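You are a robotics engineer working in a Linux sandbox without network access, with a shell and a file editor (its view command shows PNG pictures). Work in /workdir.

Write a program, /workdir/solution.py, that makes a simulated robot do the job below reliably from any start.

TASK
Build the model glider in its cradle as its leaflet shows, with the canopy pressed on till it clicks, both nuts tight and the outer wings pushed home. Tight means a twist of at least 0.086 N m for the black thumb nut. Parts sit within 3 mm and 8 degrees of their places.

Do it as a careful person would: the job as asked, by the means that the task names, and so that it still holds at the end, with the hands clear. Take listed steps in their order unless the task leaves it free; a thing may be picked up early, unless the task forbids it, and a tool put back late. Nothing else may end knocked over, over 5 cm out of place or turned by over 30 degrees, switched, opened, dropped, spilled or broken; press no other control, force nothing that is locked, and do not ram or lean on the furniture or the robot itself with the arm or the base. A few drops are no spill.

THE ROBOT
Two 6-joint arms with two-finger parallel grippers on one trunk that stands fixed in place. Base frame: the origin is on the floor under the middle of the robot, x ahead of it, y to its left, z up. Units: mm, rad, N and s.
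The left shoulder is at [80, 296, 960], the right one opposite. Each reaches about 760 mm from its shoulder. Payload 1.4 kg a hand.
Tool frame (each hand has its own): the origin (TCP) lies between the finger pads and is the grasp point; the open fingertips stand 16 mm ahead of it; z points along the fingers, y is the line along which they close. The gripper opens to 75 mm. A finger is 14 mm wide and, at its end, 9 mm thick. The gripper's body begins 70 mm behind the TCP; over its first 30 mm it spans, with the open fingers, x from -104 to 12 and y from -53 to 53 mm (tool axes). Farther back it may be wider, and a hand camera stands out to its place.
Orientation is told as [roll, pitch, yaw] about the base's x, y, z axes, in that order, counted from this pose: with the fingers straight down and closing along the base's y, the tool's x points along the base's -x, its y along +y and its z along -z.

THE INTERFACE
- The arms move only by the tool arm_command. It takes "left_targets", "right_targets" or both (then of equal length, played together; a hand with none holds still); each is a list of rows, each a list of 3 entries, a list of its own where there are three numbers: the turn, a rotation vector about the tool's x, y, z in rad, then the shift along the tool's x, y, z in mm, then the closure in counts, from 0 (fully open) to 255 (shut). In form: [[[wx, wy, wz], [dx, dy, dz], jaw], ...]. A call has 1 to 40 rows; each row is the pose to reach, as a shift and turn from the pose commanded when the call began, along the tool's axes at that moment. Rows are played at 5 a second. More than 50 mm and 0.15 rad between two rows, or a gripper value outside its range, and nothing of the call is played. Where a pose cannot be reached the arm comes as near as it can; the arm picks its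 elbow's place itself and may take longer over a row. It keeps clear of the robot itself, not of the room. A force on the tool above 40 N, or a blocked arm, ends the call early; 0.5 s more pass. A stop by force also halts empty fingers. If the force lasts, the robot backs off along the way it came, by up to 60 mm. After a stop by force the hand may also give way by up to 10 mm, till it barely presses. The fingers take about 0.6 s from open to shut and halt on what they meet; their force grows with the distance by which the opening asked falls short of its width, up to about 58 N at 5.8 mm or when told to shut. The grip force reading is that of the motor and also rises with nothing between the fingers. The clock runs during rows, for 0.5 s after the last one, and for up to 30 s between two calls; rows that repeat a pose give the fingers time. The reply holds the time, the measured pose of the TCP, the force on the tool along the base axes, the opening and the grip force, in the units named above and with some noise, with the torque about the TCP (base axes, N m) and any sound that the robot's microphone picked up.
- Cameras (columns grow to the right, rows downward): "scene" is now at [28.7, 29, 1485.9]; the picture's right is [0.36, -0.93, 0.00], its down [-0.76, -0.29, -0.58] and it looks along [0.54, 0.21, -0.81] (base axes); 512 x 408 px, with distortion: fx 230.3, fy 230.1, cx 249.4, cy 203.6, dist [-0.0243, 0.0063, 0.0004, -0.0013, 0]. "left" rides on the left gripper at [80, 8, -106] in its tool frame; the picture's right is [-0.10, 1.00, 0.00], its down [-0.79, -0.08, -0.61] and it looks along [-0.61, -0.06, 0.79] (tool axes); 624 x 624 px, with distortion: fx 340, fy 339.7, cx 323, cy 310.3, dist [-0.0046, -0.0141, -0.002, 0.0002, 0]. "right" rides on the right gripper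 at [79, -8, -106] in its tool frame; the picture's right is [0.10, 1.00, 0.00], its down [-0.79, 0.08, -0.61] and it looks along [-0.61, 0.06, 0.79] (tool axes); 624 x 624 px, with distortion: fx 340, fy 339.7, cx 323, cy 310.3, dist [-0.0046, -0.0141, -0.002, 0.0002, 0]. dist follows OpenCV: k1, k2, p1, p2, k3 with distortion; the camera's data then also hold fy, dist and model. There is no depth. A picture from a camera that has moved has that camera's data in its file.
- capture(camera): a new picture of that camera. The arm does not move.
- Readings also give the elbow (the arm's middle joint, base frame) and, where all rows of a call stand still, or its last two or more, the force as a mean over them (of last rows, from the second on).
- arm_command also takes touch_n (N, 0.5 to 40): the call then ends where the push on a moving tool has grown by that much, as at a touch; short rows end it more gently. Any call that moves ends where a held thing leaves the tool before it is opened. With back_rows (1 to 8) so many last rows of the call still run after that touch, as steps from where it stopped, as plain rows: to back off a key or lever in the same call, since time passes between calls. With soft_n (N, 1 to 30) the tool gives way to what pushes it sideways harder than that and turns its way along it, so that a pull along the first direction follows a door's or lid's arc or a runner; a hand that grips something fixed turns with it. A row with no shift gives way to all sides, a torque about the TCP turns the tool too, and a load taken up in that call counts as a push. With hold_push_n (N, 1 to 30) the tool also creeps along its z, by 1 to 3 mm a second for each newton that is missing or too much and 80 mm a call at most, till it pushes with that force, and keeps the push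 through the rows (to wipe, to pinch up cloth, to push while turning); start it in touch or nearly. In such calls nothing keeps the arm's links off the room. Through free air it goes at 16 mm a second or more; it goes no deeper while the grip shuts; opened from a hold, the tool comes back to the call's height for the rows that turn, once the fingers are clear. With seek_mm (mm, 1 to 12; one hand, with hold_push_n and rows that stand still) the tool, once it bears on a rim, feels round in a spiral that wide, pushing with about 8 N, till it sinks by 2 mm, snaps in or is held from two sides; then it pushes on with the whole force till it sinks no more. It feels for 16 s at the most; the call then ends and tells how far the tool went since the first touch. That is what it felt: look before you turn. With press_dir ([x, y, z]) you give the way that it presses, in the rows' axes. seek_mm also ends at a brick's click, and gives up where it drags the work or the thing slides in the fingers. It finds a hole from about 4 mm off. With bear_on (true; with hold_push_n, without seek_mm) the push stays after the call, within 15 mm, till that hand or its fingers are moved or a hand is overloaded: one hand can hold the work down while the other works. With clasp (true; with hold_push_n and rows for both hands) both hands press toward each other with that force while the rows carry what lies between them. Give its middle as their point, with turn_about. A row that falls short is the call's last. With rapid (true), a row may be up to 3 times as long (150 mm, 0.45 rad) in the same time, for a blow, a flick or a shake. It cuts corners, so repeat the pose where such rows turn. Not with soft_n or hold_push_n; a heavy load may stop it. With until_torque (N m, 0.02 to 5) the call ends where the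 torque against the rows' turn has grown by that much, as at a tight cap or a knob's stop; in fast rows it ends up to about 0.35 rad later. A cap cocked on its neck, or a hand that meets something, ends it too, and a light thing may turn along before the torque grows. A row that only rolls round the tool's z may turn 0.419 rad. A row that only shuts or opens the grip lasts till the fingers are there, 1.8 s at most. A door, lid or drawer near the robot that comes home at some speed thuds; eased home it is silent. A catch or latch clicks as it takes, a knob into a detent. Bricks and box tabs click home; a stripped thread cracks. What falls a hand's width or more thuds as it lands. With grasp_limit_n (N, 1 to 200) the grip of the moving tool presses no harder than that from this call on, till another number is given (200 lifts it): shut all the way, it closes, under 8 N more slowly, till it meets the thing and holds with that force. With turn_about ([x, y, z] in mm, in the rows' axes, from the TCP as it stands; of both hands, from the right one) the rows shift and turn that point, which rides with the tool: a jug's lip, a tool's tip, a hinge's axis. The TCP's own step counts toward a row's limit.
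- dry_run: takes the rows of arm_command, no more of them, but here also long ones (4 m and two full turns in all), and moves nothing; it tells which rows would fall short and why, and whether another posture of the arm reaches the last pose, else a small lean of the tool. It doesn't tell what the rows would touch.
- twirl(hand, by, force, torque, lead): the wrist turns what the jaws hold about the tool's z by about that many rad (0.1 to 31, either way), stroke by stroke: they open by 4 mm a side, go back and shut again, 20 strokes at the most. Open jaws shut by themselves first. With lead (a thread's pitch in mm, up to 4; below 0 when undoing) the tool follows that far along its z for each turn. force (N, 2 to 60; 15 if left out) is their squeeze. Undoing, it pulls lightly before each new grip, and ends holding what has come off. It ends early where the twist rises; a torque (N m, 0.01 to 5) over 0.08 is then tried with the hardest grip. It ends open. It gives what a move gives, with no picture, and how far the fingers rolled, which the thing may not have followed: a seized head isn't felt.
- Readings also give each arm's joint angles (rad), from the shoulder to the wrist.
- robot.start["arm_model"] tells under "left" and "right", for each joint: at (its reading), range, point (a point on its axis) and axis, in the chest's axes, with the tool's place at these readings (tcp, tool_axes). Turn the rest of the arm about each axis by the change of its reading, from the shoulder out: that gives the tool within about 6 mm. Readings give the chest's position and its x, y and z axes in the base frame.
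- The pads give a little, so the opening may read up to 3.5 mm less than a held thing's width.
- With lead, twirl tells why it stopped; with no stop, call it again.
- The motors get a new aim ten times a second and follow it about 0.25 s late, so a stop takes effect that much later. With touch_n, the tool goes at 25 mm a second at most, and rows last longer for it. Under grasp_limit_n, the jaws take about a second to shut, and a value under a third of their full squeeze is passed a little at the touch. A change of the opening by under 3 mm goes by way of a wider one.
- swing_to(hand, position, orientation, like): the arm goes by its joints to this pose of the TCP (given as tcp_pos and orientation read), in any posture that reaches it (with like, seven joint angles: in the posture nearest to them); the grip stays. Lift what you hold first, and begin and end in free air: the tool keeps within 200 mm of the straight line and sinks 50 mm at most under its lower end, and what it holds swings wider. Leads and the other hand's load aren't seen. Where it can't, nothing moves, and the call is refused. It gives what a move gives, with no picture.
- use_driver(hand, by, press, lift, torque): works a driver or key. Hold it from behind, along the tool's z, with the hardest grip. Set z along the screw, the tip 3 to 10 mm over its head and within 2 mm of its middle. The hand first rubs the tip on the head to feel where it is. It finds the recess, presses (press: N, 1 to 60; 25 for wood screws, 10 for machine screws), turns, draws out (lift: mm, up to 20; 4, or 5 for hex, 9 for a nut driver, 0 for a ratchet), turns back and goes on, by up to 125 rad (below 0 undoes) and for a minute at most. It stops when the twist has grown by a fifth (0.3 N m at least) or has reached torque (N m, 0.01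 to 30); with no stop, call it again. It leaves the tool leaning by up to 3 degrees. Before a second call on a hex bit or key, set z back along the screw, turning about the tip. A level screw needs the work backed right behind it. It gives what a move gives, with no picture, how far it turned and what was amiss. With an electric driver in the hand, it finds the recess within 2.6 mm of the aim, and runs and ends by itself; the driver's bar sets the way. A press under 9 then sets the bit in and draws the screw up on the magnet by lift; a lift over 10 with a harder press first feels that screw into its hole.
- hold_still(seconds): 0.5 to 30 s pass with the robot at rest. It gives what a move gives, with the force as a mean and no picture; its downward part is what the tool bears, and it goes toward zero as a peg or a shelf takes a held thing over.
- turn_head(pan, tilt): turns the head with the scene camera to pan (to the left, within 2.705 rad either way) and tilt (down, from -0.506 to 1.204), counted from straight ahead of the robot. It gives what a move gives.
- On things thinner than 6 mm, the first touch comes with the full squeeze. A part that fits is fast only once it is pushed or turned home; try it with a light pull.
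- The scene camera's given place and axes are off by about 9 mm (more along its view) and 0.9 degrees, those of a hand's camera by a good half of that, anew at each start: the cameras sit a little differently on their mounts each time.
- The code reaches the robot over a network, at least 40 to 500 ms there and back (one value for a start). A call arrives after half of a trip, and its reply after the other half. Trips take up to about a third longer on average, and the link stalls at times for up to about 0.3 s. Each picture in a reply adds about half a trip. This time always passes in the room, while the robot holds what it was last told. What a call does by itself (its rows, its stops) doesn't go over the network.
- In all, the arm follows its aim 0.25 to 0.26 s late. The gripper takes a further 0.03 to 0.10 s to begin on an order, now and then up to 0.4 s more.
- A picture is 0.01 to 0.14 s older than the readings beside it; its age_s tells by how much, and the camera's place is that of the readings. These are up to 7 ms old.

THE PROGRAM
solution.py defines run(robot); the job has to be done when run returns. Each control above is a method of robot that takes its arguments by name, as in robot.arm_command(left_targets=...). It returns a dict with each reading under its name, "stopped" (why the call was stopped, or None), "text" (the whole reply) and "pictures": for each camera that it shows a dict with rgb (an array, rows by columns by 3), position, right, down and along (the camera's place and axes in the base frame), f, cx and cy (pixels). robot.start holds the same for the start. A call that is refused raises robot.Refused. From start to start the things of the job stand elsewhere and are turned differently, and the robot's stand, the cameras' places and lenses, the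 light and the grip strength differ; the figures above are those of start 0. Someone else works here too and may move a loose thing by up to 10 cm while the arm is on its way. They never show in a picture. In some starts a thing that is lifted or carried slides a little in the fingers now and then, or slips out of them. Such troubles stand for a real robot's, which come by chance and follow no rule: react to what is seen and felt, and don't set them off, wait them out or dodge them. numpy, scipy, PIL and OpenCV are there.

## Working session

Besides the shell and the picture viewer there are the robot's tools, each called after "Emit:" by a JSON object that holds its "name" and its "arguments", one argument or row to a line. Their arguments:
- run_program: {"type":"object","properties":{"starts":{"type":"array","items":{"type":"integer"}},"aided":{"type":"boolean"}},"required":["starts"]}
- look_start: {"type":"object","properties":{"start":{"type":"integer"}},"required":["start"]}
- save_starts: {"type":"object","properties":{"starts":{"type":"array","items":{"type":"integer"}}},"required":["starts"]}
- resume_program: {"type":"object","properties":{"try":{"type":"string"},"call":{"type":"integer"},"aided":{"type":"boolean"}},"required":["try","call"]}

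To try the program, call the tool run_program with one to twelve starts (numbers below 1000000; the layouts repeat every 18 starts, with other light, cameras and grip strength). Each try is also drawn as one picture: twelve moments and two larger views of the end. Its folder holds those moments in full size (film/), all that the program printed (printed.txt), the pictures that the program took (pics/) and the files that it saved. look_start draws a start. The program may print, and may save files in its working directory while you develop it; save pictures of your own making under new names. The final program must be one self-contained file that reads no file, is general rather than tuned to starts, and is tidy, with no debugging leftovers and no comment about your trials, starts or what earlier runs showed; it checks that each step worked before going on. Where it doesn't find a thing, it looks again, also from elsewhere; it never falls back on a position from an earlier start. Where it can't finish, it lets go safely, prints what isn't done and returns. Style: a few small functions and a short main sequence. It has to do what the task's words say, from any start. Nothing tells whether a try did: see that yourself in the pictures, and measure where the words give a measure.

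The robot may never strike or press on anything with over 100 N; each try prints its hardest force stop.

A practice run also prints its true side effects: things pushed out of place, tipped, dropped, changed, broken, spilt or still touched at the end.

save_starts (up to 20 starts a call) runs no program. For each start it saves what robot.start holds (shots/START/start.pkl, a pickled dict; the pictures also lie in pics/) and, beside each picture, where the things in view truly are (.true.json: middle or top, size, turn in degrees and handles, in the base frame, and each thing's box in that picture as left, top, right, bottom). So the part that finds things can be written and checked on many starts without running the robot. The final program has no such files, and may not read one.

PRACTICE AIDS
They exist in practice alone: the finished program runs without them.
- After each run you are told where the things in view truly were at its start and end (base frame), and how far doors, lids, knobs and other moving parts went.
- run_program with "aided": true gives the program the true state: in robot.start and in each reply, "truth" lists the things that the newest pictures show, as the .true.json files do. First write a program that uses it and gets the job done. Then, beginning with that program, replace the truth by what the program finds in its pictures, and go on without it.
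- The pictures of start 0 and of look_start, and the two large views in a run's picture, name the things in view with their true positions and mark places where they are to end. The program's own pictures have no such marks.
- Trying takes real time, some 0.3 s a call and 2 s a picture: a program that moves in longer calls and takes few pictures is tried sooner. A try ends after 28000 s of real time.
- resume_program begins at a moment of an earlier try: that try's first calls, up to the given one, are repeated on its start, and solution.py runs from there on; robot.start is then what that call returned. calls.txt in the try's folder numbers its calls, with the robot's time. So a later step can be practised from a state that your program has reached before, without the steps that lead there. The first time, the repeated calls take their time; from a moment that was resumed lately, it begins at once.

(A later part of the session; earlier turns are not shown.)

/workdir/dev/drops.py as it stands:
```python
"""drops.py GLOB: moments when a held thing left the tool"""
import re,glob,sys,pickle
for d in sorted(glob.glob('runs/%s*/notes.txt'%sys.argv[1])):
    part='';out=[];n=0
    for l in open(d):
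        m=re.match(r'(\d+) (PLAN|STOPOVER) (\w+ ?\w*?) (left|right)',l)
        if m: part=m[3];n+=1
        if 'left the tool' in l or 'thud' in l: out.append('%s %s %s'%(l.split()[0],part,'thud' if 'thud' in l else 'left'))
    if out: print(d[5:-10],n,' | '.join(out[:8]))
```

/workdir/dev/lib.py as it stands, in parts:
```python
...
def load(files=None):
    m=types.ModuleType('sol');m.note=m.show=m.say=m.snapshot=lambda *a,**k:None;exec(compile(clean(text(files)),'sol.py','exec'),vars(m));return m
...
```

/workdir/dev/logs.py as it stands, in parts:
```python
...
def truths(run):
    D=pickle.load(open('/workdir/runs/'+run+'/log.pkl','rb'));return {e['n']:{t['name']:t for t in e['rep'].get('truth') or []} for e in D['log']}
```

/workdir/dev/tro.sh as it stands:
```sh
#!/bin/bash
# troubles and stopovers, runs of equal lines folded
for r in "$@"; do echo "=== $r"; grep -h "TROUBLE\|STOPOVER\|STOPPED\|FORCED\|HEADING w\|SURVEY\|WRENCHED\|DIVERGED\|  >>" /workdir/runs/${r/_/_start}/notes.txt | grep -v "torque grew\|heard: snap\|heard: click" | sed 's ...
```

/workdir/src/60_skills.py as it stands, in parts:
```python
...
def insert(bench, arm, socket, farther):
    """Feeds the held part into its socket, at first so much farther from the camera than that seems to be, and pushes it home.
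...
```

Emit:
{"name": "run_program", "arguments": {
  "starts": [138,139,140,141,142,143,144,145,146,147,148,149],
  "aided": true
}}

```text
start 138: the program ran to its end; ended at 2306 s after 996 calls; force stops 0; side effects: none; picture: runs/030_start138/film.png
truly, at the start (base frame, mm): white fuselage middle [622.0, -354.0, 783.0], turned -88.0 degrees; brass nose weight middle [522.0, 228.0, 752.0], turned 11.0 degrees; yellow flight battery middle [358.0, 183.0, 752.0], turned -174.0 degrees; white wing centre middle [492.0, -166.0, 763.0], turned -102.0 degrees; orange tailplane middle [577.0, -184.0, 761.0], turned -102.0 degrees; grey motor pod middle [523.0, 96.0, 769.0], turned 123.0 degrees; blue fin middle [632.0, 28.0, 782.0], turned -88.0 degrees; red outer wing middle [385.0, -252.0, 763.0], turned -94.0 degrees; green outer wing middle [404.0, 50.0, 763.0], turned -93.0 degrees; blue canopy middle [440.0, 225.0, 751.0], turned 16.0 degrees; black thumb nut middle [531.0, 170.0, 745.0], turned 13.0 degrees; black thumb nut middle [587.0, 223.0, 745.0], turned -62.0 degrees; red wing's holder middle [385.0, -240.0, 749.0], turned -94.0 degrees; wing jig middle [439.0, 530.0, 763.0], turned -90.0 degrees; green wing's holder middle [403.0, 38.0, 749.0], turned -93.0 degrees; tailplane holder middle [536.0, -176.0, 749.0], turned -102.0 degrees
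truly, at the end (base frame, mm): white fuselage middle [519.0, -70.0, 797.0], turned -90.0 degrees; white wing centre middle [491.0, -70.0, 821.0], turned -89.0 degrees; orange tailplane middle [644.0, -69.0, 805.0], turned -91.0 degrees; grey motor pod middle [540.0, -69.0, 831.0], turned -90.0 degrees; blue fin middle [688.0, -70.0, 824.0], turned -90.0 degrees; red outer wing middle [492.0, -200.0, 829.0], turned -90.0 degrees; green outer wing middle [490.0, 59.0, 829.0], turned -89.0 degrees; blue canopy middle [410.0, -70.0, 811.0], turned -89.0 degrees; black thumb nut middle [481.0, -70.0, 831.0], turned -141.0 degrees; wing jig middle [439.0, 530.0, 763.0], turned -90.0 degrees; fifth rib middle [359.0, 827.0, 762.0], turned 0.0 degrees; red wing's holder middle [385.0, -240.0, 749.0], turned -94.0 degrees; third rib middle [391.0, 831.0, 762.0], turned 0.0 degrees; brass joiner tube middle [577.0, 530.0, 762.0], turned -90.0 degrees; seventh rib middle [423.0, 823.0, 762.0], turned 0.0 degrees
996 END t=3724 cpu=175

start 139: the program ran to its end; ended at 1959 s after 826 calls; force stops 0; side effects: none; picture: runs/030_start139/film.png
truly, at the start (base frame, mm): white fuselage middle [421.0, -330.0, 783.0], turned -91.0 degrees; brass nose weight middle [527.0, 124.0, 752.0], turned -156.0 degrees; yellow flight battery middle [394.0, 190.0, 752.0], turned 180.0 degrees; white wing centre middle [481.0, -203.0, 763.0], turned -59.0 degrees; orange tailplane middle [556.0, -159.0, 761.0], turned -59.0 degrees; grey motor pod middle [442.0, 31.0, 769.0], turned -84.0 degrees; blue fin middle [601.0, 52.0, 782.0], turned -86.0 degrees; red outer wing middle [326.0, -142.0, 763.0], turned -119.0 degrees; green outer wing middle [320.0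, 160.0, 763.0], turned -94.0 degrees; blue canopy middle [301.0, 312.0, 751.0], turned -171.0 degrees; black thumb nut middle [522.0, 286.0, 745.0], turned -92.0 degrees; black thumb nut middle [606.0, 216.0, 745.0], turned -121.0 degrees; green wing's holder middle [319.0, 148.0, 749.0], turned -94.0 degrees; red wing's holder middle [332.0, -132.0, 749.0], turned -119.0 degrees; fuselage holder middle [428.0, -330.0, 756.0], turned -91.0 degrees; tailplane holder middle [520.0, -180.0, 749.0], turned -59.0 degrees
truly, at the end (base frame, mm): white fuselage middle [469.0, -20.0, 797.0], turned -90.0 degrees; white wing centre middle [441.0, -20.0, 821.0], turned -90.0 degrees; orange tailplane middle [593.0, -20.0, 805.0], turned -89.0 degrees; grey motor pod middle [393.0, 104.0, 754.0], turned -64.0 degrees; blue fin middle [638.0, -21.0, 824.0], turned -91.0 degrees; red outer wing middle [326.0, -142.0, 763.0], turned -119.0 degrees; green outer wing middle [320.0, 160.0, 763.0], turned -94.0 degrees; blue canopy middle [360.0, -19.0, 811.0], turned -91.0 degrees; black thumb nut middle [431.0, -20.0, 831.0], turned 170.0 degrees; black thumb nut middle [587.0, -20.0, 813.0], turned -154.0 degrees; wing jig middle [389.0, 580.0, 763.0], turned -90.0 degrees; fuselage holder middle [428.0, -330.0, 756.0], turned -91.0 degrees; brass joiner tube middle [527.0, 580.0, 762.0], turned -90.0 degrees; spruce spar middle [550.0, 580.0, 761.0], turned -90.0 degrees; spruce spar middle [573.0, 580.0, 761.0], turned -90.0 degrees; stick holder middle [575.0, 580.0, 751.0], turned -90.0 degrees
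Stopped, as the pod could not be found. Not done: pod, green wing, red wing
826 END t=3163 cpu=204

start 140: the program ran to its end; ended at 1690 s after 825 calls; force stops 0; side effects: none; picture: runs/030_start140/film.png
truly, at the start (base frame, mm): white fuselage middle [434.0, -367.0, 783.0], turned -85.0 degrees; brass nose weight middle [412.0, -18.0, 752.0], turned 35.0 degrees; yellow flight battery middle [278.0, 230.0, 752.0], turned 5.0 degrees; white wing centre middle [380.0, -193.0, 763.0], turned -105.0 degrees; orange tailplane middle [464.0, -216.0, 761.0], turned -105.0 degrees; grey motor pod middle [410.0, 271.0, 769.0], turned 176.0 degrees; blue fin middle [496.0, 38.0, 782.0], turned -84.0 degrees; red outer wing middle [257.0, -231.0, 763.0], turned -86.0 degrees; green outer wing middle [263.0, 89.0, 763.0], turned -81.0 degrees; blue canopy middle [359.0, 57.0, 751.0], turned -16.0 degrees; black thumb nut middle [357.0, 161.0, 745.0], turned -165.0 degrees; black thumb nut middle [546.0, 84.0, 745.0], turned 158.0 degrees; green wing's holder middle [264.0, 77.0, 749.0], turned -81.0 degrees; red wing's holder middle [257.0, -219.0, 749.0], turned -86.0 degrees; tailplane holder middle [423.0, -205.0, 749.0], turned -105.0 degrees; fuselage holder middle [440.0, -367.0, 756.0], turned -85.0 degrees
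truly, at the end (base frame, mm): white fuselage middle [418.0, -70.0, 797.0], turned -90.0 degrees; white wing centre middle [390.0, -69.0, 821.0], turned -90.0 degrees; orange tailplane middle [543.0, -70.0, 805.0], turned -89.0 degrees; grey motor pod middle [438.0, -69.0, 831.0], turned -90.0 degrees; blue fin middle [586.0, -70.0, 824.0], turned -90.0 degrees; red outer wing middle [389.0, -199.0, 829.0], turned -90.0 degrees; green outer wing middle [390.0, 60.0, 829.0], turned -90.0 degrees; blue canopy middle [309.0, -70.0, 811.0], turned -90.0 degrees; black thumb nut middle [379.0, -70.0, 831.0], turned 175.0 degrees; black thumb nut middle [535.0, -70.0, 813.0], turned 138.0 degrees; wing jig middle [339.0, 530.0, 763.0], turned -90.0 degrees; brass joiner tube middle [477.0, 530.0, 762.0], turned -90.0 degrees; spruce spar middle [500.0, 530.0, 761.0], turned -90.0 degrees; fuselage holder middle [445.0, -367.0, 756.0], turned -85.0 degrees; spruce spar middle [523.0, 530.0, 761.0], turned -90.0 degrees; stick holder middle [525.0, 530.0, 751.0], turned -90.0 degrees
825 END t=3072 cpu=173

start 141: the program ran to its end; ended at 1811 s after 851 calls; force stops 0; side effects: none; picture: runs/030_start141/film.png
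truly, at the start (base frame, mm): white fuselage middle [488.0, -317.0, 783.0], turned -96.0 degrees; brass nose weight middle [357.0, 287.0, 752.0], turned 175.0 degrees; yellow flight battery middle [229.0, 343.0, 752.0], turned 153.0 degrees; white wing centre middle [424.0, -180.0, 763.0], turned -87.0 degrees; orange tailplane middle [511.0, -175.0, 761.0], turned -87.0 degrees; grey motor pod middle [389.0, 119.0, 769.0], turned 17.0 degrees; blue fin middle [499.0, 78.0, 782.0], turned -90.0 degrees; red outer wing middle [301.0, -167.0, 763.0], turned -76.0 degrees; green outer wing middle [287.0, 113.0, 763.0], turned -101.0 degrees; blue canopy middle [465.0, 264.0, 751.0], turned 118.0 degrees; black thumb nut middle [381.0, 235.0, 745.0], turned 129.0 degrees; black thumb nut middle [558.0, 64.0, 745.0], turned 149.0 degrees; red wing's holder middle [298.0, -155.0, 749.0], turned -76.0 degrees; green wing's holder middle [285.0, 101.0, 749.0], turned -101.0 degrees; tailplane holder middle [469.0, -178.0, 749.0], turned -87.0 degrees; fin holder middle [490.0, 118.0, 750.0], turned -90.0 degrees
truly, at the end (base frame, mm): white fuselage middle [419.0, -20.0, 797.0], turned -90.0 degrees; white wing centre middle [391.0, -20.0, 821.0], turned -90.0 degrees; orange tailplane middle [543.0, -20.0, 805.0], turned -89.0 degrees; grey motor pod middle [439.0, -19.0, 831.0], turned -90.0 degrees; blue fin middle [588.0, -19.0, 824.0], turned -90.0 degrees; red outer wing middle [392.0, -149.0, 829.0], turned -90.0 degrees; green outer wing middle [390.0, 109.0, 829.0], turned -90.0 degrees; blue canopy middle [310.0, -20.0, 811.0], turned -90.0 degrees; black thumb nut middle [537.0, -20.0, 813.0], turned 175.0 degrees; black thumb nut middle [381.0, -20.0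, 831.0], turned 116.0 degrees; wing jig middle [339.0, 580.0, 763.0], turned -90.0 degrees; brass joiner tube middle [477.0, 580.0, 762.0], turned -90.0 degrees; spruce spar middle [500.0, 580.0, 761.0], turned -90.0 degrees; spruce spar middle [523.0, 580.0, 761.0], turned -90.0 degrees; stick holder middle [525.0, 580.0, 751.0], turned -90.0 degrees; balsa leading edge middle [546.0, 580.0, 763.0], turned -90.0 degrees
851 END t=3261 cpu=180

start 142: the program ran to its end; ended at 3155 s after 1230 calls; force stops 0; side effects: none; picture: runs/030_start142/film.png
truly, at the start (base frame, mm): white fuselage middle [512.0, -334.0, 783.0], turned -84.0 degrees; brass nose weight middle [377.0, 37.0, 752.0], turned 100.0 degrees; yellow flight battery middle [427.0, 347.0, 752.0], turned 86.0 degrees; white wing centre middle [403.0, -159.0, 763.0], turned -125.0 degrees; orange tailplane middle [475.0, -209.0, 761.0], turned -125.0 degrees; grey motor pod middle [470.0, 102.0, 769.0], turned -38.0 degrees; blue fin middle [516.0, 39.0, 782.0], turned -88.0 degrees; red outer wing middle [257.0, -145.0, 763.0], turned -90.0 degrees; green outer wing middle [283.0, 198.0, 763.0], turned -91.0 degrees; blue canopy middle [388.0, 134.0, 751.0], turned -2.0 degrees; black thumb nut middle [451.0, 170.0, 745.0], turned -115.0 degrees; black thumb nut middle [558.0, 113.0, 745.0], turned 89.0 degrees; red wing's holder middle [257.0, -133.0, 749.0], turned -90.0 degrees; wing jig middle [339.0, 580.0, 763.0], turned -90.0 degrees; tailplane holder middle [440.0, -185.0, 749.0], turned -125.0 degrees; brass joiner tube middle [477.0, 580.0, 762.0], turned -90.0 degrees
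truly, at the end (base frame, mm): white fuselage middle [419.0, -20.0, 797.0], turned -90.0 degrees; white wing centre middle [391.0, -20.0, 821.0], turned -89.0 degrees; orange tailplane middle [544.0, -19.0, 805.0], turned -92.0 degrees; grey motor pod middle [434.0, 86.0, 754.0], turned -45.0 degrees; blue fin middle [514.0, 39.0, 782.0], turned -89.0 degrees; red outer wing middle [257.0, -145.0, 763.0], turned -90.0 degrees; green outer wing middle [283.0, 198.0, 763.0], turned -91.0 degrees; blue canopy middle [310.0, -20.0, 811.0], turned -90.0 degrees; black thumb nut middle [423.0, -6.0, 823.0], turned -16.0 degrees; black thumb nut middle [380.0, -20.0, 831.0], turned 95.0 degrees; wing jig middle [339.0, 580.0, 763.0], turned -90.0 degrees; brass joiner tube middle [477.0, 580.0, 762.0], turned -90.0 degrees; spruce spar middle [500.0, 580.0, 761.0], turned -90.0 degrees; spruce spar middle [523.0, 580.0, 761.0], turned -90.0 degrees; stick holder middle [525.0, 580.0, 751.0], turned -90.0 degrees; balsa leading edge middle [546.0, 580.0, 763.0], turned -90.0 degrees
Stopped, as neither arm can bring the tail nut to its seat. Not done: tail nut, fin, pod, green wing, red wing
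1230 END t=4865 cpu=1167

start 143: the program ran to its end; ended at 1958 s after 834 calls; force stops 0; side effects: none; picture: runs/030_start143/film.png
truly, at the start (base frame, mm): white fuselage middle [499.0, -374.0, 783.0], turned -91.0 degrees; brass nose weight middle [359.0, 180.0, 752.0], turned 57.0 degrees; yellow flight battery middle [565.0, 170.0, 752.0], turned 151.0 degrees; white wing centre middle [481.0, -203.0, 763.0], turned -79.0 degrees; orange tailplane middle [566.0, -187.0, 761.0], turned -79.0 degrees; grey motor pod middle [581.0, 255.0, 769.0], turned -165.0 degrees; blue fin middle [574.0, 31.0, 782.0], turned -87.0 degrees; red outer wing middle [381.0, -239.0, 763.0], turned -91.0 degrees; green outer wing middle [370.0, 69.0, 763.0], turned -90.0 degrees; blue canopy middle [459.0, 164.0, 751.0], turned -28.0 degrees; black thumb nut middle [496.0, 259.0, 745.0], turned 156.0 degrees; black thumb nut middle [491.0, 65.0, 745.0], turned -117.0 degrees; red wing's holder middle [382.0, -227.0, 749.0], turned -91.0 degrees; wing jig middle [439.0, 530.0, 763.0], turned -90.0 degrees; tailplane holder middle [525.0, -195.0, 749.0], turned -79.0 degrees; fuselage holder middle [505.0, -374.0, 756.0], turned -91.0 degrees
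truly, at the end (base frame, mm): white fuselage middle [519.0, -70.0, 797.0], turned -90.0 degrees; white wing centre middle [491.0, -71.0, 821.0], turned -89.0 degrees; orange tailplane middle [644.0, -70.0, 805.0], turned -90.0 degrees; grey motor pod middle [678.0, 228.0, 754.0], turned -89.0 degrees; blue fin middle [688.0, -69.0, 824.0], turned -91.0 degrees; red outer wing middle [381.0, -239.0, 763.0], turned -91.0 degrees; green outer wing middle [370.0, 69.0, 763.0], turned -90.0 degrees; blue canopy middle [410.0, -70.0, 811.0], turned -90.0 degrees; black thumb nut middle [637.0, -70.0, 813.0], turned 158.0 degrees; black thumb nut middle [481.0, -70.0, 831.0], turned -98.0 degrees; wing jig middle [439.0, 530.0, 763.0], turned -90.0 degrees; fuselage holder middle [505.0, -374.0, 756.0], turned -91.0 degrees; red wing's holder middle [382.0, -227.0, 749.0], turned -91.0 degrees; brass joiner tube middle [577.0, 530.0, 762.0], turned -90.0 degrees
Stopped, as the pod could not be found. Not done: pod, green wing, red wing
834 END t=3195 cpu=181

start 144: the program ran to its end; ended at 1094 s after 438 calls; force stops 0; side effects: none; picture: runs/030_start144/film.png
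truly, at the start (base frame, mm): white fuselage middle [506.0, -175.0, 783.0], turned -95.0 degrees; brass nose weight middle [495.0, 285.0, 752.0], turned -49.0 degrees; yellow flight battery middle [510.0, 197.0, 752.0], turned 170.0 degrees; white wing centre middle [520.0, -14.0, 763.0], turned -93.0 degrees; orange tailplane middle [607.0, -18.0, 761.0], turned -93.0 degrees; grey motor pod middle [452.0, 191.0, 769.0], turned 91.0 degrees; blue fin middle [640.0, 196.0, 782.0], turned -75.0 degrees; red outer wing middle [388.0, -23.0, 763.0], turned -91.0 degrees; green outer wing middle [377.0, 286.0, 763.0], turned -92.0 degrees; blue canopy middle [401.0, 446.0, 751.0], turned 16.0 degrees; black thumb nut middle [469.0, 450.0, 745.0], turned 14.0 degrees; black thumb nut middle [508.0, 415.0, 745.0], turned -89.0 degrees; red wing's holder middle [388.0, -11.0, 749.0], turned -91.0 degrees; green wing's holder middle [377.0, 274.0, 749.0], turned -92.0 degrees; fuselage holder middle [512.0, -175.0, 756.0], turned -95.0 degrees; tailplane holder middle [565.0, -16.0, 749.0], turned -93.0 degrees
truly, at the end (base frame, mm): white fuselage middle [518.0, 130.0, 798.0], turned -90.0 degrees; white wing centre middle [520.0, -13.0, 763.0], turned -92.0 degrees; orange tailplane middle [616.0, 78.0, 751.0], turned -55.0 degrees; grey motor pod middle [476.0, 350.0, 769.0], turned 0.0 degrees; blue fin middle [618.0, 275.0, 782.0], turned -76.0 degrees; red outer wing middle [388.0, -23.0, 763.0], turned -91.0 degrees; green outer wing middle [377.0, 286.0, 763.0], turned -92.0 degrees; blue canopy middle [410.0, 130.0, 811.0], turned -90.0 degrees; black thumb nut middle [469.0, 450.0, 745.0], turned 14.0 degrees; black thumb nut middle [508.0, 415.0,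 745.0], turned -89.0 degrees; green wing's holder middle [377.0, 274.0, 749.0], turned -92.0 degrees; wing jig middle [439.0, 730.0, 763.0], turned -90.0 degrees
Stopped, as neither arm can bring the tailplane to its seat. Not done: tailplane, wing centre, wing nut, tail nut, fin, pod, green wing, red wing
438 END t=2148 cpu=223

start 145: the program ran to its end; ended at 2293 s after 924 calls; force stops 0; side effects: none; picture: runs/030_start145/film.png
truly, at the start (base frame, mm): white fuselage middle [521.0, -233.0, 783.0], turned -92.0 degrees; brass nose weight middle [381.0, 431.0, 752.0], turned -156.0 degrees; yellow flight battery middle [353.0, 62.0, 752.0], turned -23.0 degrees; white wing centre middle [497.0, -81.0, 763.0], turned -99.0 degrees; orange tailplane middle [583.0, -94.0, 761.0], turned -99.0 degrees; grey motor pod middle [496.0, 217.0, 769.0], turned 54.0 degrees; blue fin middle [633.0, 153.0, 782.0], turned -82.0 degrees; red outer wing middle [353.0, -82.0, 763.0], turned -96.0 degrees; green outer wing middle [369.0, 188.0, 763.0], turned -64.0 degrees; blue canopy middle [476.0, 383.0, 751.0], turned 47.0 degrees; black thumb nut middle [620.0, 378.0, 745.0], turned -77.0 degrees; black thumb nut middle [587.0, 294.0, 745.0], turned -72.0 degrees; red wing's holder middle [354.0, -70.0, 749.0], turned -96.0 degrees; green wing's holder middle [374.0, 177.0, 749.0], turned -64.0 degrees; tailplane holder middle [541.0, -88.0, 749.0], turned -99.0 degrees; fuselage holder middle [528.0, -233.0, 756.0], turned -92.0 degrees
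truly, at the end (base frame, mm): white fuselage middle [518.0, 81.0, 797.0], turned -90.0 degrees; white wing centre middle [490.0, 81.0, 821.0], turned -91.0 degrees; orange tailplane middle [642.0, 81.0, 805.0], turned -91.0 degrees; grey motor pod middle [538.0, 81.0, 831.0], turned -90.0 degrees; blue fin middle [687.0, 81.0, 824.0], turned -90.0 degrees; red outer wing middle [484.0, -50.0, 829.0], turned -94.0 degrees; green outer wing middle [491.0, 210.0, 829.0], turned -91.0 degrees; blue canopy middle [409.0, 81.0, 811.0], turned -91.0 degrees; black thumb nut middle [636.0, 81.0, 813.0], turned -139.0 degrees; black thumb nut middle [480.0, 81.0, 831.0], turned -123.0 degrees; wing jig middle [439.0, 680.0, 763.0], turned -90.0 degrees
924 END t=3662 cpu=178

start 146: the program ran to its end; ended at 2060 s after 971 calls; force stops 0; side effects: none; picture: runs/030_start146/film.png
truly, at the start (base frame, mm): white fuselage middle [477.0, -384.0, 783.0], turned -86.0 degrees; brass nose weight middle [514.0, 49.0, 752.0], turned -68.0 degrees; yellow flight battery middle [487.0, 6.0, 752.0], turned 106.0 degrees; white wing centre middle [484.0, -225.0, 763.0], turned -87.0 degrees; orange tailplane middle [571.0, -220.0, 761.0], turned -87.0 degrees; grey motor pod middle [635.0, 181.0, 769.0], turned -80.0 degrees; blue fin middle [607.0, -6.0, 782.0], turned -87.0 degrees; red outer wing middle [366.0, -213.0, 763.0], turned -92.0 degrees; green outer wing middle [382.0, 115.0, 763.0], turned -83.0 degrees; blue canopy middle [501.0, 163.0, 751.0], turned -80.0 degrees; black thumb nut middle [507.0, 241.0, 745.0], turned 150.0 degrees; black thumb nut middle [574.0, 133.0, 745.0], turned -84.0 degrees; red wing's holder middle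 [367.0, -201.0, 749.0], turned -92.0 degrees; wing jig middle [439.0, 530.0, 763.0], turned -90.0 degrees; tailplane holder middle [529.0, -222.0, 749.0], turned -87.0 degrees; fuselage holder middle [484.0, -384.0, 756.0], turned -86.0 degrees
truly, at the end (base frame, mm): white fuselage middle [519.0, -70.0, 797.0], turned -90.0 degrees; white wing centre middle [491.0, -70.0, 821.0], turned -90.0 degrees; orange tailplane middle [643.0, -69.0, 805.0], turned -91.0 degrees; grey motor pod middle [539.0, -70.0, 831.0], turned -90.0 degrees; blue fin middle [688.0, -70.0, 824.0], turned -90.0 degrees; red outer wing middle [492.0, -199.0, 829.0], turned -90.0 degrees; green outer wing middle [490.0, 59.0, 829.0], turned -90.0 degrees; blue canopy middle [410.0, -70.0, 811.0], turned -90.0 degrees; black thumb nut middle [637.0, -70.0, 813.0], turned 116.0 degrees; black thumb nut middle [481.0, -70.0, 831.0], turned -154.0 degrees; wing jig middle [439.0, 530.0, 763.0], turned -90.0 degrees; fuselage holder middle [484.0, -384.0, 756.0], turned -86.0 degrees; fifth rib middle [359.0, 827.0, 762.0], turned 0.0 degrees; brass joiner tube middle [577.0, 530.0, 762.0], turned -90.0 degrees; red wing's holder middle [365.0, -202.0, 749.0], turned -90.0 degrees; third rib middle [391.0, 831.0, 762.0], turned 0.0 degrees
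971 END t=3553 cpu=186

start 147: the program ran to its end; ended at 2203 s after 1090 calls; force stops 0; side effects: none; picture: runs/030_start147/film.png
truly, at the start (base frame, mm): white fuselage middle [564.0, -285.0, 783.0], turned -85.0 degrees; brass nose weight middle [570.0, 287.0, 752.0], turned -75.0 degrees; yellow flight battery middle [556.0, 383.0, 752.0], turned 107.0 degrees; white wing centre middle [519.0, -110.0, 763.0], turned -117.0 degrees; orange tailplane middle [597.0, -149.0, 761.0], turned -117.0 degrees; grey motor pod middle [463.0, 328.0, 769.0], turned -110.0 degrees; blue fin middle [578.0, 112.0, 782.0], turned -60.0 degrees; red outer wing middle [396.0, -117.0, 763.0], turned -105.0 degrees; green outer wing middle [385.0, 185.0, 763.0], turned -113.0 degrees; blue canopy middle [384.0, 375.0, 751.0], turned 171.0 degrees; black thumb nut middle [670.0, 345.0, 745.0], turned -67.0 degrees; black thumb nut middle [618.0, 270.0, 745.0], turned -47.0 degrees; red wing's holder middle [399.0, -105.0, 749.0], turned -105.0 degrees; wing jig middle [439.0, 630.0, 763.0], turned -90.0 degrees; tailplane holder middle [559.0, -130.0, 749.0], turned -117.0 degrees; fuselage holder middle [571.0, -284.0, 756.0], turned -85.0 degrees
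truly, at the end (base frame, mm): white fuselage middle [518.0, 30.0, 797.0], turned -90.0 degrees; white wing centre middle [489.0, 30.0, 821.0], turned -91.0 degrees; orange tailplane middle [642.0, 30.0, 805.0], turned -89.0 degrees; grey motor pod middle [538.0, 30.0, 831.0], turned -90.0 degrees; blue fin middle [687.0, 30.0, 824.0], turned -90.0 degrees; red outer wing middle [486.0, -99.0, 829.0], turned -91.0 degrees; green outer wing middle [491.0, 160.0, 829.0], turned -91.0 degrees; blue canopy middle [409.0, 31.0, 811.0], turned -90.0 degrees; black thumb nut middle [479.0, 30.0, 831.0], turned -172.0 degrees; black thumb nut middle [635.0, 30.0, 813.0], turned -43.0 degrees; wing jig middle [439.0, 630.0, 763.0], turned -90.0 degrees
1090 END t=3818 cpu=188

start 148: the program ran to its end; ended at 879 s after 440 calls; force stops 0; side effects: none; picture: runs/030_start148/film.png
truly, at the start (base frame, mm): white fuselage middle [439.0, -266.0, 783.0], turned -92.0 degrees; brass nose weight middle [564.0, 231.0, 752.0], turned -52.0 degrees; yellow flight battery middle [383.0, 397.0, 752.0], turned 66.0 degrees; white wing centre middle [451.0, -117.0, 763.0], turned -99.0 degrees; orange tailplane middle [537.0, -130.0, 761.0], turned -99.0 degrees; grey motor pod middle [440.0, 160.0, 769.0], turned 23.0 degrees; blue fin middle [577.0, 93.0, 782.0], turned -82.0 degrees; red outer wing middle [345.0, -84.0, 763.0], turned -97.0 degrees; green outer wing middle [326.0, 223.0, 763.0], turned -101.0 degrees; blue canopy middle [568.0, 313.0, 751.0], turned 32.0 degrees; black thumb nut middle [346.0, 344.0, 745.0], turned 130.0 degrees; black thumb nut middle [472.0, -16.0, 745.0], turned 15.0 degrees; red wing's holder middle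 [346.0, -72.0, 749.0], turned -97.0 degrees; fuselage holder middle [446.0, -266.0, 756.0], turned -92.0 degrees; tailplane holder middle [495.0, -123.0, 749.0], turned -99.0 degrees; wing jig middle [389.0, 630.0, 763.0], turned -90.0 degrees
truly, at the end (base frame, mm): white fuselage middle [468.0, 30.0, 798.0], turned -90.0 degrees; yellow flight battery middle [376.0, 30.0, 798.0], turned 90.0 degrees; white wing centre middle [451.0, -117.0, 763.0], turned -99.0 degrees; orange tailplane middle [537.0, -130.0, 761.0], turned -99.0 degrees; grey motor pod middle [428.0, 170.0, 769.0], turned -45.0 degrees; blue fin middle [565.0, 173.0, 782.0], turned -78.0 degrees; red outer wing middle [345.0, -84.0, 763.0], turned -97.0 degrees; green outer wing middle [326.0, 223.0, 763.0], turned -101.0 degrees; blue canopy middle [568.0, 313.0, 751.0], turned 32.0 degrees; black thumb nut middle [346.0, 344.0, 745.0], turned 130.0 degrees; wing jig middle [389.0, 630.0, 763.0], turned -90.0 degrees; brass joiner tube middle [527.0, 630.0, 762.0], turned -90.0 degrees; green wing's holder middle [324.0, 212.0, 749.0], turned -101.0 degrees; spruce spar middle [550.0, 630.0, 761.0], turned -90.0 degrees; spruce spar middle [573.0, 630.0, 761.0], turned -90.0 degrees
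Stopped, as there is no room to take the weight that way. Not done: weight, canopy, tailplane, wing centre, wing nut, tail nut, fin, pod, green wing, red wing
440 END t=1742 cpu=221

start 149: the program ran to its end; ended at 763 s after 229 calls; force stops 0; side effects: none; picture: runs/030_start149/film.png
truly, at the start (base frame, mm): white fuselage middle [490.0, -227.0, 783.0], turned -96.0 degrees; brass nose weight middle [348.0, 143.0, 752.0], turned 5.0 degrees; yellow flight battery middle [425.0, 400.0, 752.0], turned 14.0 degrees; white wing centre middle [454.0, -93.0, 763.0], turned -56.0 degrees; orange tailplane middle [527.0, -45.0, 761.0], turned -56.0 degrees; grey motor pod middle [481.0, 202.0, 769.0], turned -57.0 degrees; blue fin middle [571.0, 156.0, 782.0], turned -92.0 degrees; red outer wing middle [301.0, -63.0, 763.0], turned -94.0 degrees; green outer wing middle [376.0, 262.0, 763.0], turned -87.0 degrees; blue canopy middle [558.0, 455.0, 751.0], turned 113.0 degrees; black thumb nut middle [590.0, 389.0, 745.0], turned 4.0 degrees; black thumb nut middle [513.0, 348.0, 745.0], turned -96.0 degrees; red wing's holder middle [302.0, -51.0, 749.0], turned -94.0 degrees; tailplane holder middle [492.0, -68.0, 749.0], turned -56.0 degrees; wing jig middle [389.0, 680.0, 763.0], turned -90.0 degrees; fuselage holder middle [497.0, -228.0, 756.0], turned -96.0 degrees
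truly, at the end (base frame, mm): white fuselage middle [517.0, -220.0, 773.0], turned -58.0 degrees; brass nose weight middle [348.0, 143.0, 752.0], turned 5.0 degrees; yellow flight battery middle [425.0, 400.0, 752.0], turned 14.0 degrees; white wing centre middle [454.0, -93.0, 763.0], turned -56.0 degrees; orange tailplane middle [524.0, -47.0, 761.0], turned -75.0 degrees; grey motor pod middle [481.0, 202.0, 769.0], turned -57.0 degrees; blue fin middle [572.0, 237.0, 782.0], turned -93.0 degrees; red outer wing middle [301.0, -63.0, 763.0], turned -94.0 degrees; green outer wing middle [376.0, 262.0, 763.0], turned -87.0 degrees; blue canopy middle [505.0, 420.0, 751.0], turned 1.0 degrees; black thumb nut middle [590.0, 389.0, 745.0], turned 4.0 degrees; black thumb nut middle [513.0, 348.0, 745.0], turned -96.0 degrees; wing jig middle [389.0, 680.0, 763.0], turned -90.0 degrees; green wing's holder middle [377.0, 250.0, 749.0], turned -87.0 degrees; brass joiner tube middle [527.0, 680.0, 762.0], turned -90.0 degrees
Stopped, as the fuselage could not be found. Not done: fuselage, battery, weight, canopy, tailplane, wing centre, wing nut, tail nut, fin, pod, green wing, red wing
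229 END t=1526 cpu=284
```

```bash
cd /workdir; dev/tro.sh 030_138 030_139 030_140 030_141 030_142 030_143 030_144 030_145 030_146 030_147 030_148 030_149 | cut -c1-1500; python3 dev/drops.py 030 | cut -c1-300
```

```text
=== 030_138
52 SURVEY fusela 1.07 weight 1.02 tailpl 0.98 fin 1.07 red wi 0.97 | 52 SO canopy left 2.6 [440.5 268.5 740.0 0.0 0.0 0.0] | 73 SO tail nut left 2.4 [401.4 168.2 740.0 0.0 0.0 -0.8] | 99 SO pod left 2.1 [501.5 152.7 740.0 0.0 0.0 -1.6] | 124 SO fin left 1.7 [605.3 54.8 760.0 0.0 0.0 0.0] | 561 HEADING centre 0.5 | 
=== 030_139
96 SURVEY pod 0.79 | 96 SO fin left 1.3 [588.1 136.0 760.0 0.0 0.0 0.1] | 134 SO tailplane None 0.0 [0.0 -0.0 0.5 -0.0 -0.0 -0.4] | 147 WRENCHED [-1.06 -2.49 0.89 -0.00 0.00 0.01] | 530 HEADING centre 0.4 | 757 T pod the pod is not where it was | 824 SURVEY pod 0.72 | 824 T pod the pod could not be found | 824 STOPPED the pod could not be found | 
=== 030_140
49 SURVEY fusela 0.95 batter 1.03 weight 1.04 fin 1.06 | 49 SO tail nut left 2.5 [424.8 209.1 740.0 0.0 0.0 0.8] | 89 T fuselage the fuselage has slid in the fingers | 502 HEADING centre -0.1 | 
=== 030_141
55 SURVEY batter 0.93 weight 1.08 wing n 1.02 fin 0.99 | 55 SO canopy left 2.1 [457.1 274.6 740.0 0.0 0.0 1.6] | 84 SO wing nut right 4.8 [297.3 253.0 740.0 0.0 0.0 2.1] | 114 T wing nut the wing nut lies elsewhere | 229 T canopy the canopy lies elsewhere | 504 HEADING centre 0.1 | 
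=== 030_142
59 SURVEY weight 1.04 tailpl 1.05 wing n 0.96 fin 1.01 pod 1.01 | 59 SO tail nut left 2.5 [405.8 274.9 740.0 0.0 0.0 -0.8] | 380 T wing nut the fingers missed the wing nut | 386 T wing nut the wing nut is not on its stud | 404 T wing nut the fingers missed the wing nut | 466 SURVEY wing n 0.88 | 480 T wing nut the fingers missed the wing nut | 516 SURVEY wing n 0.86 | 702 HEADING centre 0.5 | 710 T tail nut the tail nut is not where it was | 776 SURVEY tail n 0.90 | 776 T tail nut NOPLAN | 829 SURVEY tail n 0.96 | 829 T tail nut NOPLAN | 886 SURVEY tail n 0.96 | 886 T tail nut NOPLAN | 945 SURVEY tail n 1.00 | 945 SO tail nut left 11.9 [405.8 274.9 740.0 0.0 0.0 1.6] | 952 T tail nut the tail nut is not where it was | 972 SURVEY tail n 0.92 | 972 SO tail nut left 9.9 [466.2 235.5 740.0 0.0 0.0 0.5] | 989 T tail nut the fingers missed the tail nut | 1053 SURVEY tail n 0.95 | 1053 T tail nut NOPLAN | 1106 SURVEY tail n 1.00 | 1106 T tail nut NOPLAN | 1172 SURVEY tail n 0.94 | 1172 T tail nut NOPLAN | 1228 SURVEY tail n 0.99 | 1228 T tail nut NOPLAN | 1228 STOPPED NOPLAN | 
=== 030_143
51 SURVEY fusela 1.07 batter 1.04 weight 1.06 red wi 1.04 | 51 SO tail nut left 2.4 [388.6 258.4 740.0 0.0 0.0 0.3] | 238 T canopy the canopy has not clicked | 508 HEADING centre 0.6 | 772 T pod the pod is not where it was | 832 SURVEY pod 0.72 | 832 T pod the pod could not be found | 832 STOPPED the pod could not be found | 
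=== 030_144
57 SURVEY batter 1.01 weight 1.03 tailpl 1.07 fin 1.07 | 57 SO pod left 1.1 [486.4 352.5 740.0 0.0 0.0 1.6] | 85 SO fin left 1.4 [621.1 279.1 760.0 0.0 0.0 0.3] | 121 SO tailplane None 0.0 [5.7 8.2 0.4 0.0 0.0 1.0] | 136 WRENCHED [-3.39 -3.37 2.26 -0.00 -0.00 -0.24] | 152 WRENCHED [-3.64 -3.21 0.81 -0.00 -0.00 0.04] | 330   >> arm_command stopped in row 7 (left hand): the held thing left the tool; the comma | 330 T tailplane the left arm was stopped: stopped in row 7 (left hand): the held thing lef | 344 SURVEY tailpl 0.88 | 344 T tailplane NOPLAN | 353 SURVEY tailpl 0.99 | 368 T tailplane the fingers missed the tailplane | 397 SURVEY  | 397 T tailplane NOPLAN | 407 SURVEY tailpl 1.00 | 410 T tailplane the tailplane lies elsewhere | 410 T tailplane NOPLAN | 420 SURVEY tailpl 0.97 | 423 T tailplane the tailplane lies elsewhere | 423 T tailplane NOPLAN | 433 SURVEY tailpl 0.98 | 436 T tailplane the tailplane lies elsewhere | 436 T tailplane NOPLAN | 436 STOPPED NOPLAN | 
=== 030_145
58 SURVEY weight 0.99 fin 1.00 pod 1.01 | 58 SO battery left 0.9 [423.7 343.6 740.0 0.0 0.0 3.1] | 82 SO canopy left 2.9 [484.9 422.7 740.0 0.0 0.0 -0.8] | 104 SO pod left 1.1 [502.0 218.8 740.0 0.0 0.0 1.6] | 134 SO fin left 1.3 [621.1 175.5 760.0 0.0 0.0 0.1] | 538 HEADING centre -0.4 | 
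=== 030_146
50 SURVEY fusela 0.95 batter 0.97 weight 1.07 canopy 1.06 fin 1.04 red wi 1.07 | 50 SO tail nut left 2.4 [391.9 258.3 740.0 0.0 0.0 -0.8] | 75 SO fin left 1.6 [583.7 56.9 760.0 0.0 0.0 0.0] | 500 HEADING centre 0.4 | 
=== 030_147
50 SURVEY batter 1.06 weight 1.03 fin 1.05 red wi 1.00 | 50 SO fin left 1.3 [522.7 175.5 760.0 0.0 0.0 0.5] | 85 SO tailplane None 0.0 [-9.3 3.8 1.2 0.0 0.0 -0.4] | 98 WRENCHED [-1.78 1.21 -1.55 -0.00 -0.00 0.04] | 246 T canopy the canopy has not clicked | 519 HEADING centre -0.7 | 
=== 030_148
71 SURVEY batter 1.05 weight 1.06 fin 1.01 pod 1.05 red wi 1.06 | 71 SO wing nut left 4.4 [450.6 268.1 740.0 0.0 0.0 2.9] | 100 SO pod left 1.4 [428.0 165.5 740.0 0.0 0.0 0.8] | 131 SO fin left 1.2 [560.6 169.5 760.0 0.0 0.0 0.1] | 263   >> arm_command stopped in row 8 (left hand): the held thing left the tool; the comma | 263 T weight the left arm was stopped: stopped in row 8 (left hand): the held thing left t | 286 T weight the fingers missed the weight | 343 SO weight left 4.7 [430.5 368.0 740.0 0.0 0.0 0.3] | 355 T weight the fingers missed the weight | 366 SO weight left 5.1 [410.6 288.0 740.0 0.0 0.0 0.3] | 377 T weight the fingers missed the weight | 388 SO weight left 5.3 [410.6 288.0 740.0 0.0 0.0 1.3] | 400 T weight the fingers missed the weight | 411 SO weight left 6.0 [410.6 288.0 740.0 0.0 0.0 1.6] | 413 T weight there is no room to take the weight that way | 413 SO weight left 5.6 [410.6 288.0 740.0 0.0 0.0 1.6] | 425 T weight the fingers missed the weight | 436 SO weight left 5.7 [410.6 288.0 740.0 0.0 0.0 1.6] | 438 T weight there is no room to take the weight that way | 438 STOPPED there is no room to take the weight that way | 
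=== 030_149
49 SURVEY weight 1.09 fin 1.04 | 49 SO canopy left 2.5 [525.3 421.6 740.0 0.0 0.0 1.6] | 77 SO fin left 1.1 [581.9 237.6 760.0 0.0 0.0 -0.1] | 116 SO tailplane None 0.0 [0.0 -0.0 1.3 0.0 -0.0 -0.4] | 132 WRENCHED [-2.65 -0.89 -1.48 -0.00 0.00 0.06] | 147   >> arm_command stopped in row 8 (right hand): the held thing left the tool; the comm | 147 T fuselage the right arm was stopped: stopped in row 8 (right hand): the held thing le | 227 SURVEY fusela 0.72 | 227 T fuselage the fuselage could not be found | 227 STOPPED the fuselage could not be found | 
030_start144 11 330 tailplane left | 330 tailplane left
030_start148 15 263 weight left | 263 weight left
030_start149 3 147 fuselage left | 147 fuselage left
```

```bash
cd /workdir; cat dev/tr.py; for r in 139 142 143; do echo == $r; python3 - <<EOF
import sys; sys.path.insert(0,'/workdir/dev')
import logs,numpy as np
T=logs.truths('030_start$r');last=None
for c in sorted(T):
    t=T[c].get('grey motor pod')
    if t:
        v=np.round(np.r_[t['middle'],t['tilt']])
        if last is None or abs(v-last[1]).max()>2: print(last and last[0],'->',c,v)
        last=(c,v)
EOF
done
```

```text
"""tr.py RUN_START FROM TO name [step]: true centre/yaw/tilt of all things with that name, call by call (only changes)"""
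import sys,pickle
D=pickle.load(open('/workdir/runs/'+sys.argv[1].replace('_','_start')+'/log.pkl','rb'));a,b=map(int,sys.argv[2:4]);last=None;out=[]
for e in D['log']:
    if a<=e['n']<=b:
        c=[t for t in e['rep'].get('truth') or [] if sys.argv[4] in t['name'] and ('holder' in sys.argv[4] or 'holder' not in t['name'])]
        s=' '.join('(%d,%d,%d y%d t%d)'%(*t['centre'],t['yaw'],t['tilt']) for t in c)
        if s and s!=last: out.append('%d%s'%(e['n'],s));last=s
print(' '.join(out))
== 139
== 142
== 143Traceback (most recent call last):
  File "<stdin>", line 7, in <module>
KeyError: 'middle'
Traceback (most recent call last):
  File "<stdin>", line 7, in <module>
KeyError: 'middle'
Traceback (most recent call last):
  File "<stdin>", line 7, in <module>
KeyError: 'middle'
```

```bash
cd /workdir; for r in 139 142 143; do echo == $r; python3 dev/tr.py 030_$r 0 2000 "motor pod" | cut -c1-600; done; grep -n "^7[3-5][0-9] " runs/030_start139/notes.txt | cut -c1-150 | tail -30
```

```text
== 139
1(442,31,769 y-84 t0) 12(393,104,754 y-64 t82)
== 142
1(470,102,769 y-38 t0) 947(473,100,769 y-37 t10) 948(473,100,765 y-32 t32) 949(466,102,758 y7 t78) 986(467,102,758 y4 t77) 987(468,101,758 y4 t78) 989(441,94,754 y-45 t82) 990(434,86,754 y-45 t82)
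== 143
1(581,255,769 y-165 t0) 121(675,225,755 y-94 t82) 122(678,228,754 y-89 t82)
721:737 PECK fin [0.0 0.2 0.0] st 0 left 6.0  !!
722:738 stir l z836.6 err [0.0 -1.0 -0.1] rot [0.4 0.0 -0.1] lag [0.1 -2.5 -1.7] F [-1 2 0] T [-0.05 -0.02 0.03] dj [-2 9 -12 2 -1 7] w4.6
723:739 FIT fin q0.66 at [633.5 -14.5 801.7] [0.8 0.4 0.4] moved [0.3 0.2 -0.0] [0.3 -0.2 -0.1]
724:739 FIT cradle q0.63 at [411.9 -16.1 739.9] [0.5 0.3 0.5] moved [2.5 0.7 0.5] [0.0 0.0 -0.0]
725:739 PECK fin [-0.2 0.2 0.0] st 0 left 1.8  !!
726:740 stir l z834.5 err [0.2 -0.0 2.2] rot [0.5 0.1 -0.1] lag [-0.0 -3.5 -3.9] F [-3 0 3] T [0.01 0.06 0.05] dj [-4 12 -8 -6 -1 9] w4.6
727:741 FIT fin q0.62 at [634.2 -14.6 799.5] [0.9 0.5 0.4] moved [0.3 0.2 -0.0] [0.3 -0.2 -0.1]
728:741 FIT cradle q0.56 at [412.4 -15.9 739.6] [0.5 0.3 0.5] moved [3.1 0.9 0.2] [0.1 0.0 -0.0]
729:741 PECK fin [-0.1 -0.1 0.0] st 0 left -0.2  !!
730:742 stir l z835.5 err [-1.3 -0.3 5.3] rot [0.3 -0.1 -0.2] lag [1.4 -3.2 -7.1] F [-3 2 1] T [-0.03 -0.02 0.02] dj [-2 31 -34 8 -1 10] w4.6
731:743 FIT fin q0.65 at [633.8 -14.4 800.7] [0.9 0.2 0.3] moved [0.3 0.2 -0.0] [0.3 -0.2 -0.1]
732:743 FIT cradle q0.56 at [412.1 -15.7 739.6] [0.5 0.3 0.5] moved [2.7 1.0 0.2] [0.0 0.0 -0.0]
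733:743 PECK fin [-0.1 -0.0 0.0] st 1 left 1.1  !!
734:744 stir l z834.0 err [-0.8 -0.1 4.1] rot [0.2 -0.1 -0.2] lag [0.9 -3.4 -5.8] F [-5 2 0] T [-0.06 0.01 -0.01] dj [-3 28 -34 11 2 9] w4.6
735:745 FIT fin q0.64 at [633.9 -14.4 799.2] [0.7 0.3 0.3] moved [0.3 0.2 -0.0] [0.2 -0.1 -0.1]
736:745 FIT cradle q0.55 at [412.2 -15.7 739.5] [0.5 0.3 0.5] moved [2.8 1.1 0.1] [0.0 0.0 -0.0]
737:745 PECK fin [-0.1 -0.1 0.0] st 2 left -0.3  !!
738:747 open l z831.6  lag [1.6 -2.8 3.0] F [-1 -0 0] T [0.00 0.02 0.00] dj [-3 11 -30 15 2 3] w15.5
739:748 lift l z835.2 err [-1.8 1.3 -4.4] rot [0.2 0.3 0.0] lag [1.5 -2.9 8.8] F [-2 0 -0] T [-0.04 -0.05 0.03] dj [-3 -3 -23 15 1 3] w15.5
740:749 lift l z864.4 err [-0.5 0.8 2.8] rot [0.0 0.0 0.1] lag [0.4 -2.6 4.4] F [-2 2 -1] T [-0.02 0.00 0.02] dj [-3 -3 -7 0 -0 2] w15.5
741:751 FIT cradle q0.66 at [412.6 -15.3 739.0] [0.5 0.0 0.3] moved [2.7 2.3 -1.1] [0.5 0.0 -0.2]
742:751 FIT fuselage q0.70 at [417.2 -15.5 768.8] [0.5 0.0 0.3] moved [0.0 -0.0 0.0] [0.0 0.0 0.0]
743:751 FIT fin q0.79 at [634.1 -14.7 800.1] [0.1 0.1 -1.3] moved [-0.0 -0.2 -0.1] [-0.3 0.1 -1.6]
744:751 SEATED? fin 0.79 [-0.0 -0.1 -0.1 -0.3 0.0 -1.6] !!
745:751 STATE fin t=2989 cpu=176
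746:751 PLAN pod left 2.3 [-5 0 59 0 -20 0]  !!
747:753 FIT pod q0.14 at [387.4 123.3 739.9] [0.0 0.0 -139.2] moved [-1.0 2.7 -0.1] [0.0 0.0 -0.2]
748:755 FIT pod q0.44 at [386.6 116.1 739.1] [0.0 -0.1 -138.2] moved [-1.8 -4.5 -0.9] [-0.0 -0.0 0.9]
749:757 FIT pod q0.25 at [388.0 112.5 739.8] [0.0 -0.0 -139.3] moved [-0.4 -8.0 -0.2] [-0.0 -0.0 -0.3]
750:757 TROUBLE pod the pod is not where it was !!
```

```bash
cd /workdir; python3 - <<'EOF'
import pickle,numpy as np
for run,a,b in (('030_start139',1,13),('030_start143',112,123)):
    D=pickle.load(open('/workdir/runs/'+run+'/log.pkl','rb'))
    for e in D['log']:
        if a<=e['n']<=b:
            r=e['rep'];c=[t for t in r.get('truth') or [] if 'motor pod' in t['name']]
            print(run[9:],e['n'],e.get('name') or e.get('f'),r.get('time'),[np.round(r[k]).astype(int).tolist() for k in ('left_tcp_pos','right_tcp_pos') if k in r],[(np.round(t['centre']).tolist(),t['tilt']) for t in c], [l for l in r.get('text','').split('\n') if 'heard' in l])
EOF
grep -n "^1[12][0-9] " runs/030_start143/notes.txt | cut -c1-120 | head -20
```

```text
139 1 swing_to 2.6 [[317, 110, 978], [297, -153, 978]] [([442.0, 31.0, 769.0], 0)] []
139 2 swing_to 3.5 [[317, 110, 978], [297, -153, 978]] [([442.0, 31.0, 769.0], 0)] []
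139 3 arm_command 6.8 [[316, 110, 978], [235, -523, 1032]] [([442.0, 31.0, 769.0], 0)] []
139 4 arm_command 10.8 [[440, 0, 950], [234, -523, 1032]] [([442.0, 31.0, 769.0], 0)] []
139 5 capture None [] [([442.0, 31.0, 769.0], 0)] []
139 6 arm_command 20.1 [[413, 110, 888], [234, -523, 1032]] [([442.0, 31.0, 769.0], 0)] []
139 7 capture None [] [([442.0, 31.0, 769.0], 0)] []
139 8 arm_command 26.9 [[346, 21, 896], [234, -523, 1032]] [([442.0, 31.0, 769.0], 0)] []
139 9 capture None [] [([442.0, 31.0, 769.0], 0)] []
139 10 arm_command 31.4 [[439, 110, 899], [234, -524, 1033]] [([442.0, 31.0, 769.0], 0)] []
139 11 capture None [] [([442.0, 31.0, 769.0], 0)] []
139 12 arm_command 36.6 [[332, -58, 889], [234, -524, 1033]] [([393.0, 104.0, 754.0], 82)] []
139 13 capture None [] [([393.0, 104.0, 754.0], 82)] []
143 112 arm_command 311.1 [[235, 522, 1031], [477, -64, 804]] [([581.0, 255.0, 769.0], 0)] []
143 113 arm_command 312.2 [[235, 522, 1031], [478, -64, 804]] [([581.0, 255.0, 769.0], 0)] []
143 114 arm_command 313.5 [[235, 522, 1031], [476, -64, 810]] [([581.0, 255.0, 769.0], 0)] []
143 115 arm_command 315.4 [[235, 522, 1031], [478, -65, 837]] [([581.0, 255.0, 769.0], 0)] []
143 116 arm_command 316.6 [[235, 522, 1031], [477, -65, 844]] [([581.0, 255.0, 769.0], 0)] []
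143 117 arm_command 318.2 [[235, 522, 1031], [478, -65, 868]] [([581.0, 255.0, 769.0], 0)] []
143 118 arm_command 319.4 [[235, 523, 1031], [478, -65, 869]] [([581.0, 255.0, 769.0], 0)] []
143 119 capture None [] [([581.0, 255.0, 769.0], 0)] []
143 120 arm_command 325.3 [[235, 523, 1031], [233, -521, 1031]] [([581.0, 255.0, 769.0], 0)] []
143 121 arm_command 331.3 [[561, 167, 827], [233, -521, 1031]] [([675.0, 225.0, 755.0], 82)] []
143 122 capture None [] [([678.0, 228.0, 754.0], 82)] []
143 123 arm_command 333.2 [[560, 167, 822], [233, -521, 1031]] [([678.0, 228.0, 754.0], 82)] []
101:110 stir r z798.7 err [-0.0 -0.1 5.5] rot [-0.6 0.7 -0.0] lag [2.9 2.0 -4.4] F [-3 -2 2] T [0.03 -0.34 -0.08] dj [-1
102:111 FIT fuselage q0.60 at [453.2 -81.8 769.5] [-0.8 0.4 -0.2] moved [-1.1 -0.1 0.2] [0.1 0.3 -0.4]
103:111 FIT cradle q0.93 at [448.3 -82.1 738.8] [-0.1 0.0 -0.1] moved [0.9 -0.6 -0.4] [0.0 0.0 -0.0]
104:111 PECK fuselage [0.3 0.2 -0.0] st 2 left 1.0  !!
105:113 open r z800.0  lag [-0.1 -0.4 -1.2] F [1 0 -0] T [0.03 -0.01 0.02] dj [-0 0 6 -7 -0 -1] w45.8
106:114 lift r z805.9 err [-1.9 -0.4 -2.1] rot [-0.3 0.5 0.0] lag [2.0 0.1 4.3] F [2 0 -2] T [0.02 -0.01 -0.01] dj [-2 -
107:115 lift r z832.8 err [0.2 -1.0 2.8] rot [0.0 -0.0 -0.1] lag [1.5 0.8 2.1] F [4 2 1] T [-0.03 0.02 0.01] dj [0 -3 -3
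108:116 lift r z839.4 err [-0.5 0.2 -1.4] rot [0.0 0.1 0.1] lag [1.4 0.3 5.1] F [-1 0 -1] T [0.01 -0.01 0.02] dj [-0 -8 
109:117 lift r z863.9 err [0.6 -0.1 1.0] rot [0.0 -0.0 -0.0] lag [0.7 0.2 4.1] F [0 0 -1] T [0.04 0.01 0.00] dj [0 -8 -1
110:119 FIT cradle q0.88 at [450.2 -82.5 739.5] [-0.1 -0.1 -0.1] moved [2.2 -0.8 -0.4] [-0.1 -0.1 -0.0]
111:119 FIT fuselage q0.88 at [455.1 -82.2 768.8] [0.2 -0.2 -0.1] moved [0.3 0.1 -0.4] [0.3 -0.1 0.0]
112:119 SEATED? fuselage 0.88 [0.4 0.2 -0.4 0.3 -0.1 0.0] !!
113:119 STATE fuselage t=700 cpu=82
114:119 PLAN battery left 1.9 [-5 0 34 0 -25 0]  !!
115:122 FIT battery q0.80 at [554.0 160.7 738.7] [0.2 0.2 60.9] moved [-1.8 0.7 -1.3] [0.1 0.3 -0.5]
116:124 poise l z789.7 err [-1.6 -0.4 -0.6] rot [0.0 -0.1 0.2] lag [0.2 0.9 -4.5] F [2 0 1] T [-0.03 0.00 0.01] dj [2 15
117:125 poise l z790.4 err [-0.7 1.1 0.1] rot [0.1 -0.0 -0.2] lag [0.4 -0.3 -4.8] F [-1 0 -0] T [0.02 0.03 0.05] dj [0 2
118:126 FIT battery q0.78 at [553.7 160.2 738.6] [0.0 0.2 60.8] moved [-0.3 -0.4 -1.4] [-0.1 0.1 -0.1]
119:128 poise l z771.9 err [-1.3 0.3 -0.3] rot [0.3 0.5 -0.2] lag [-0.4 0.2 -4.9] F [-0 -1 0] T [0.00 0.03 -0.04] dj [1 
120:129 poise l z767.7 err [-1.4 -0.2 -4.5] rot [0.1 0.2 -0.2] lag [0.6 0.5 -0.5] F [1 -1 1] T [0.04 0.01 0.00] dj [2 1 
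```

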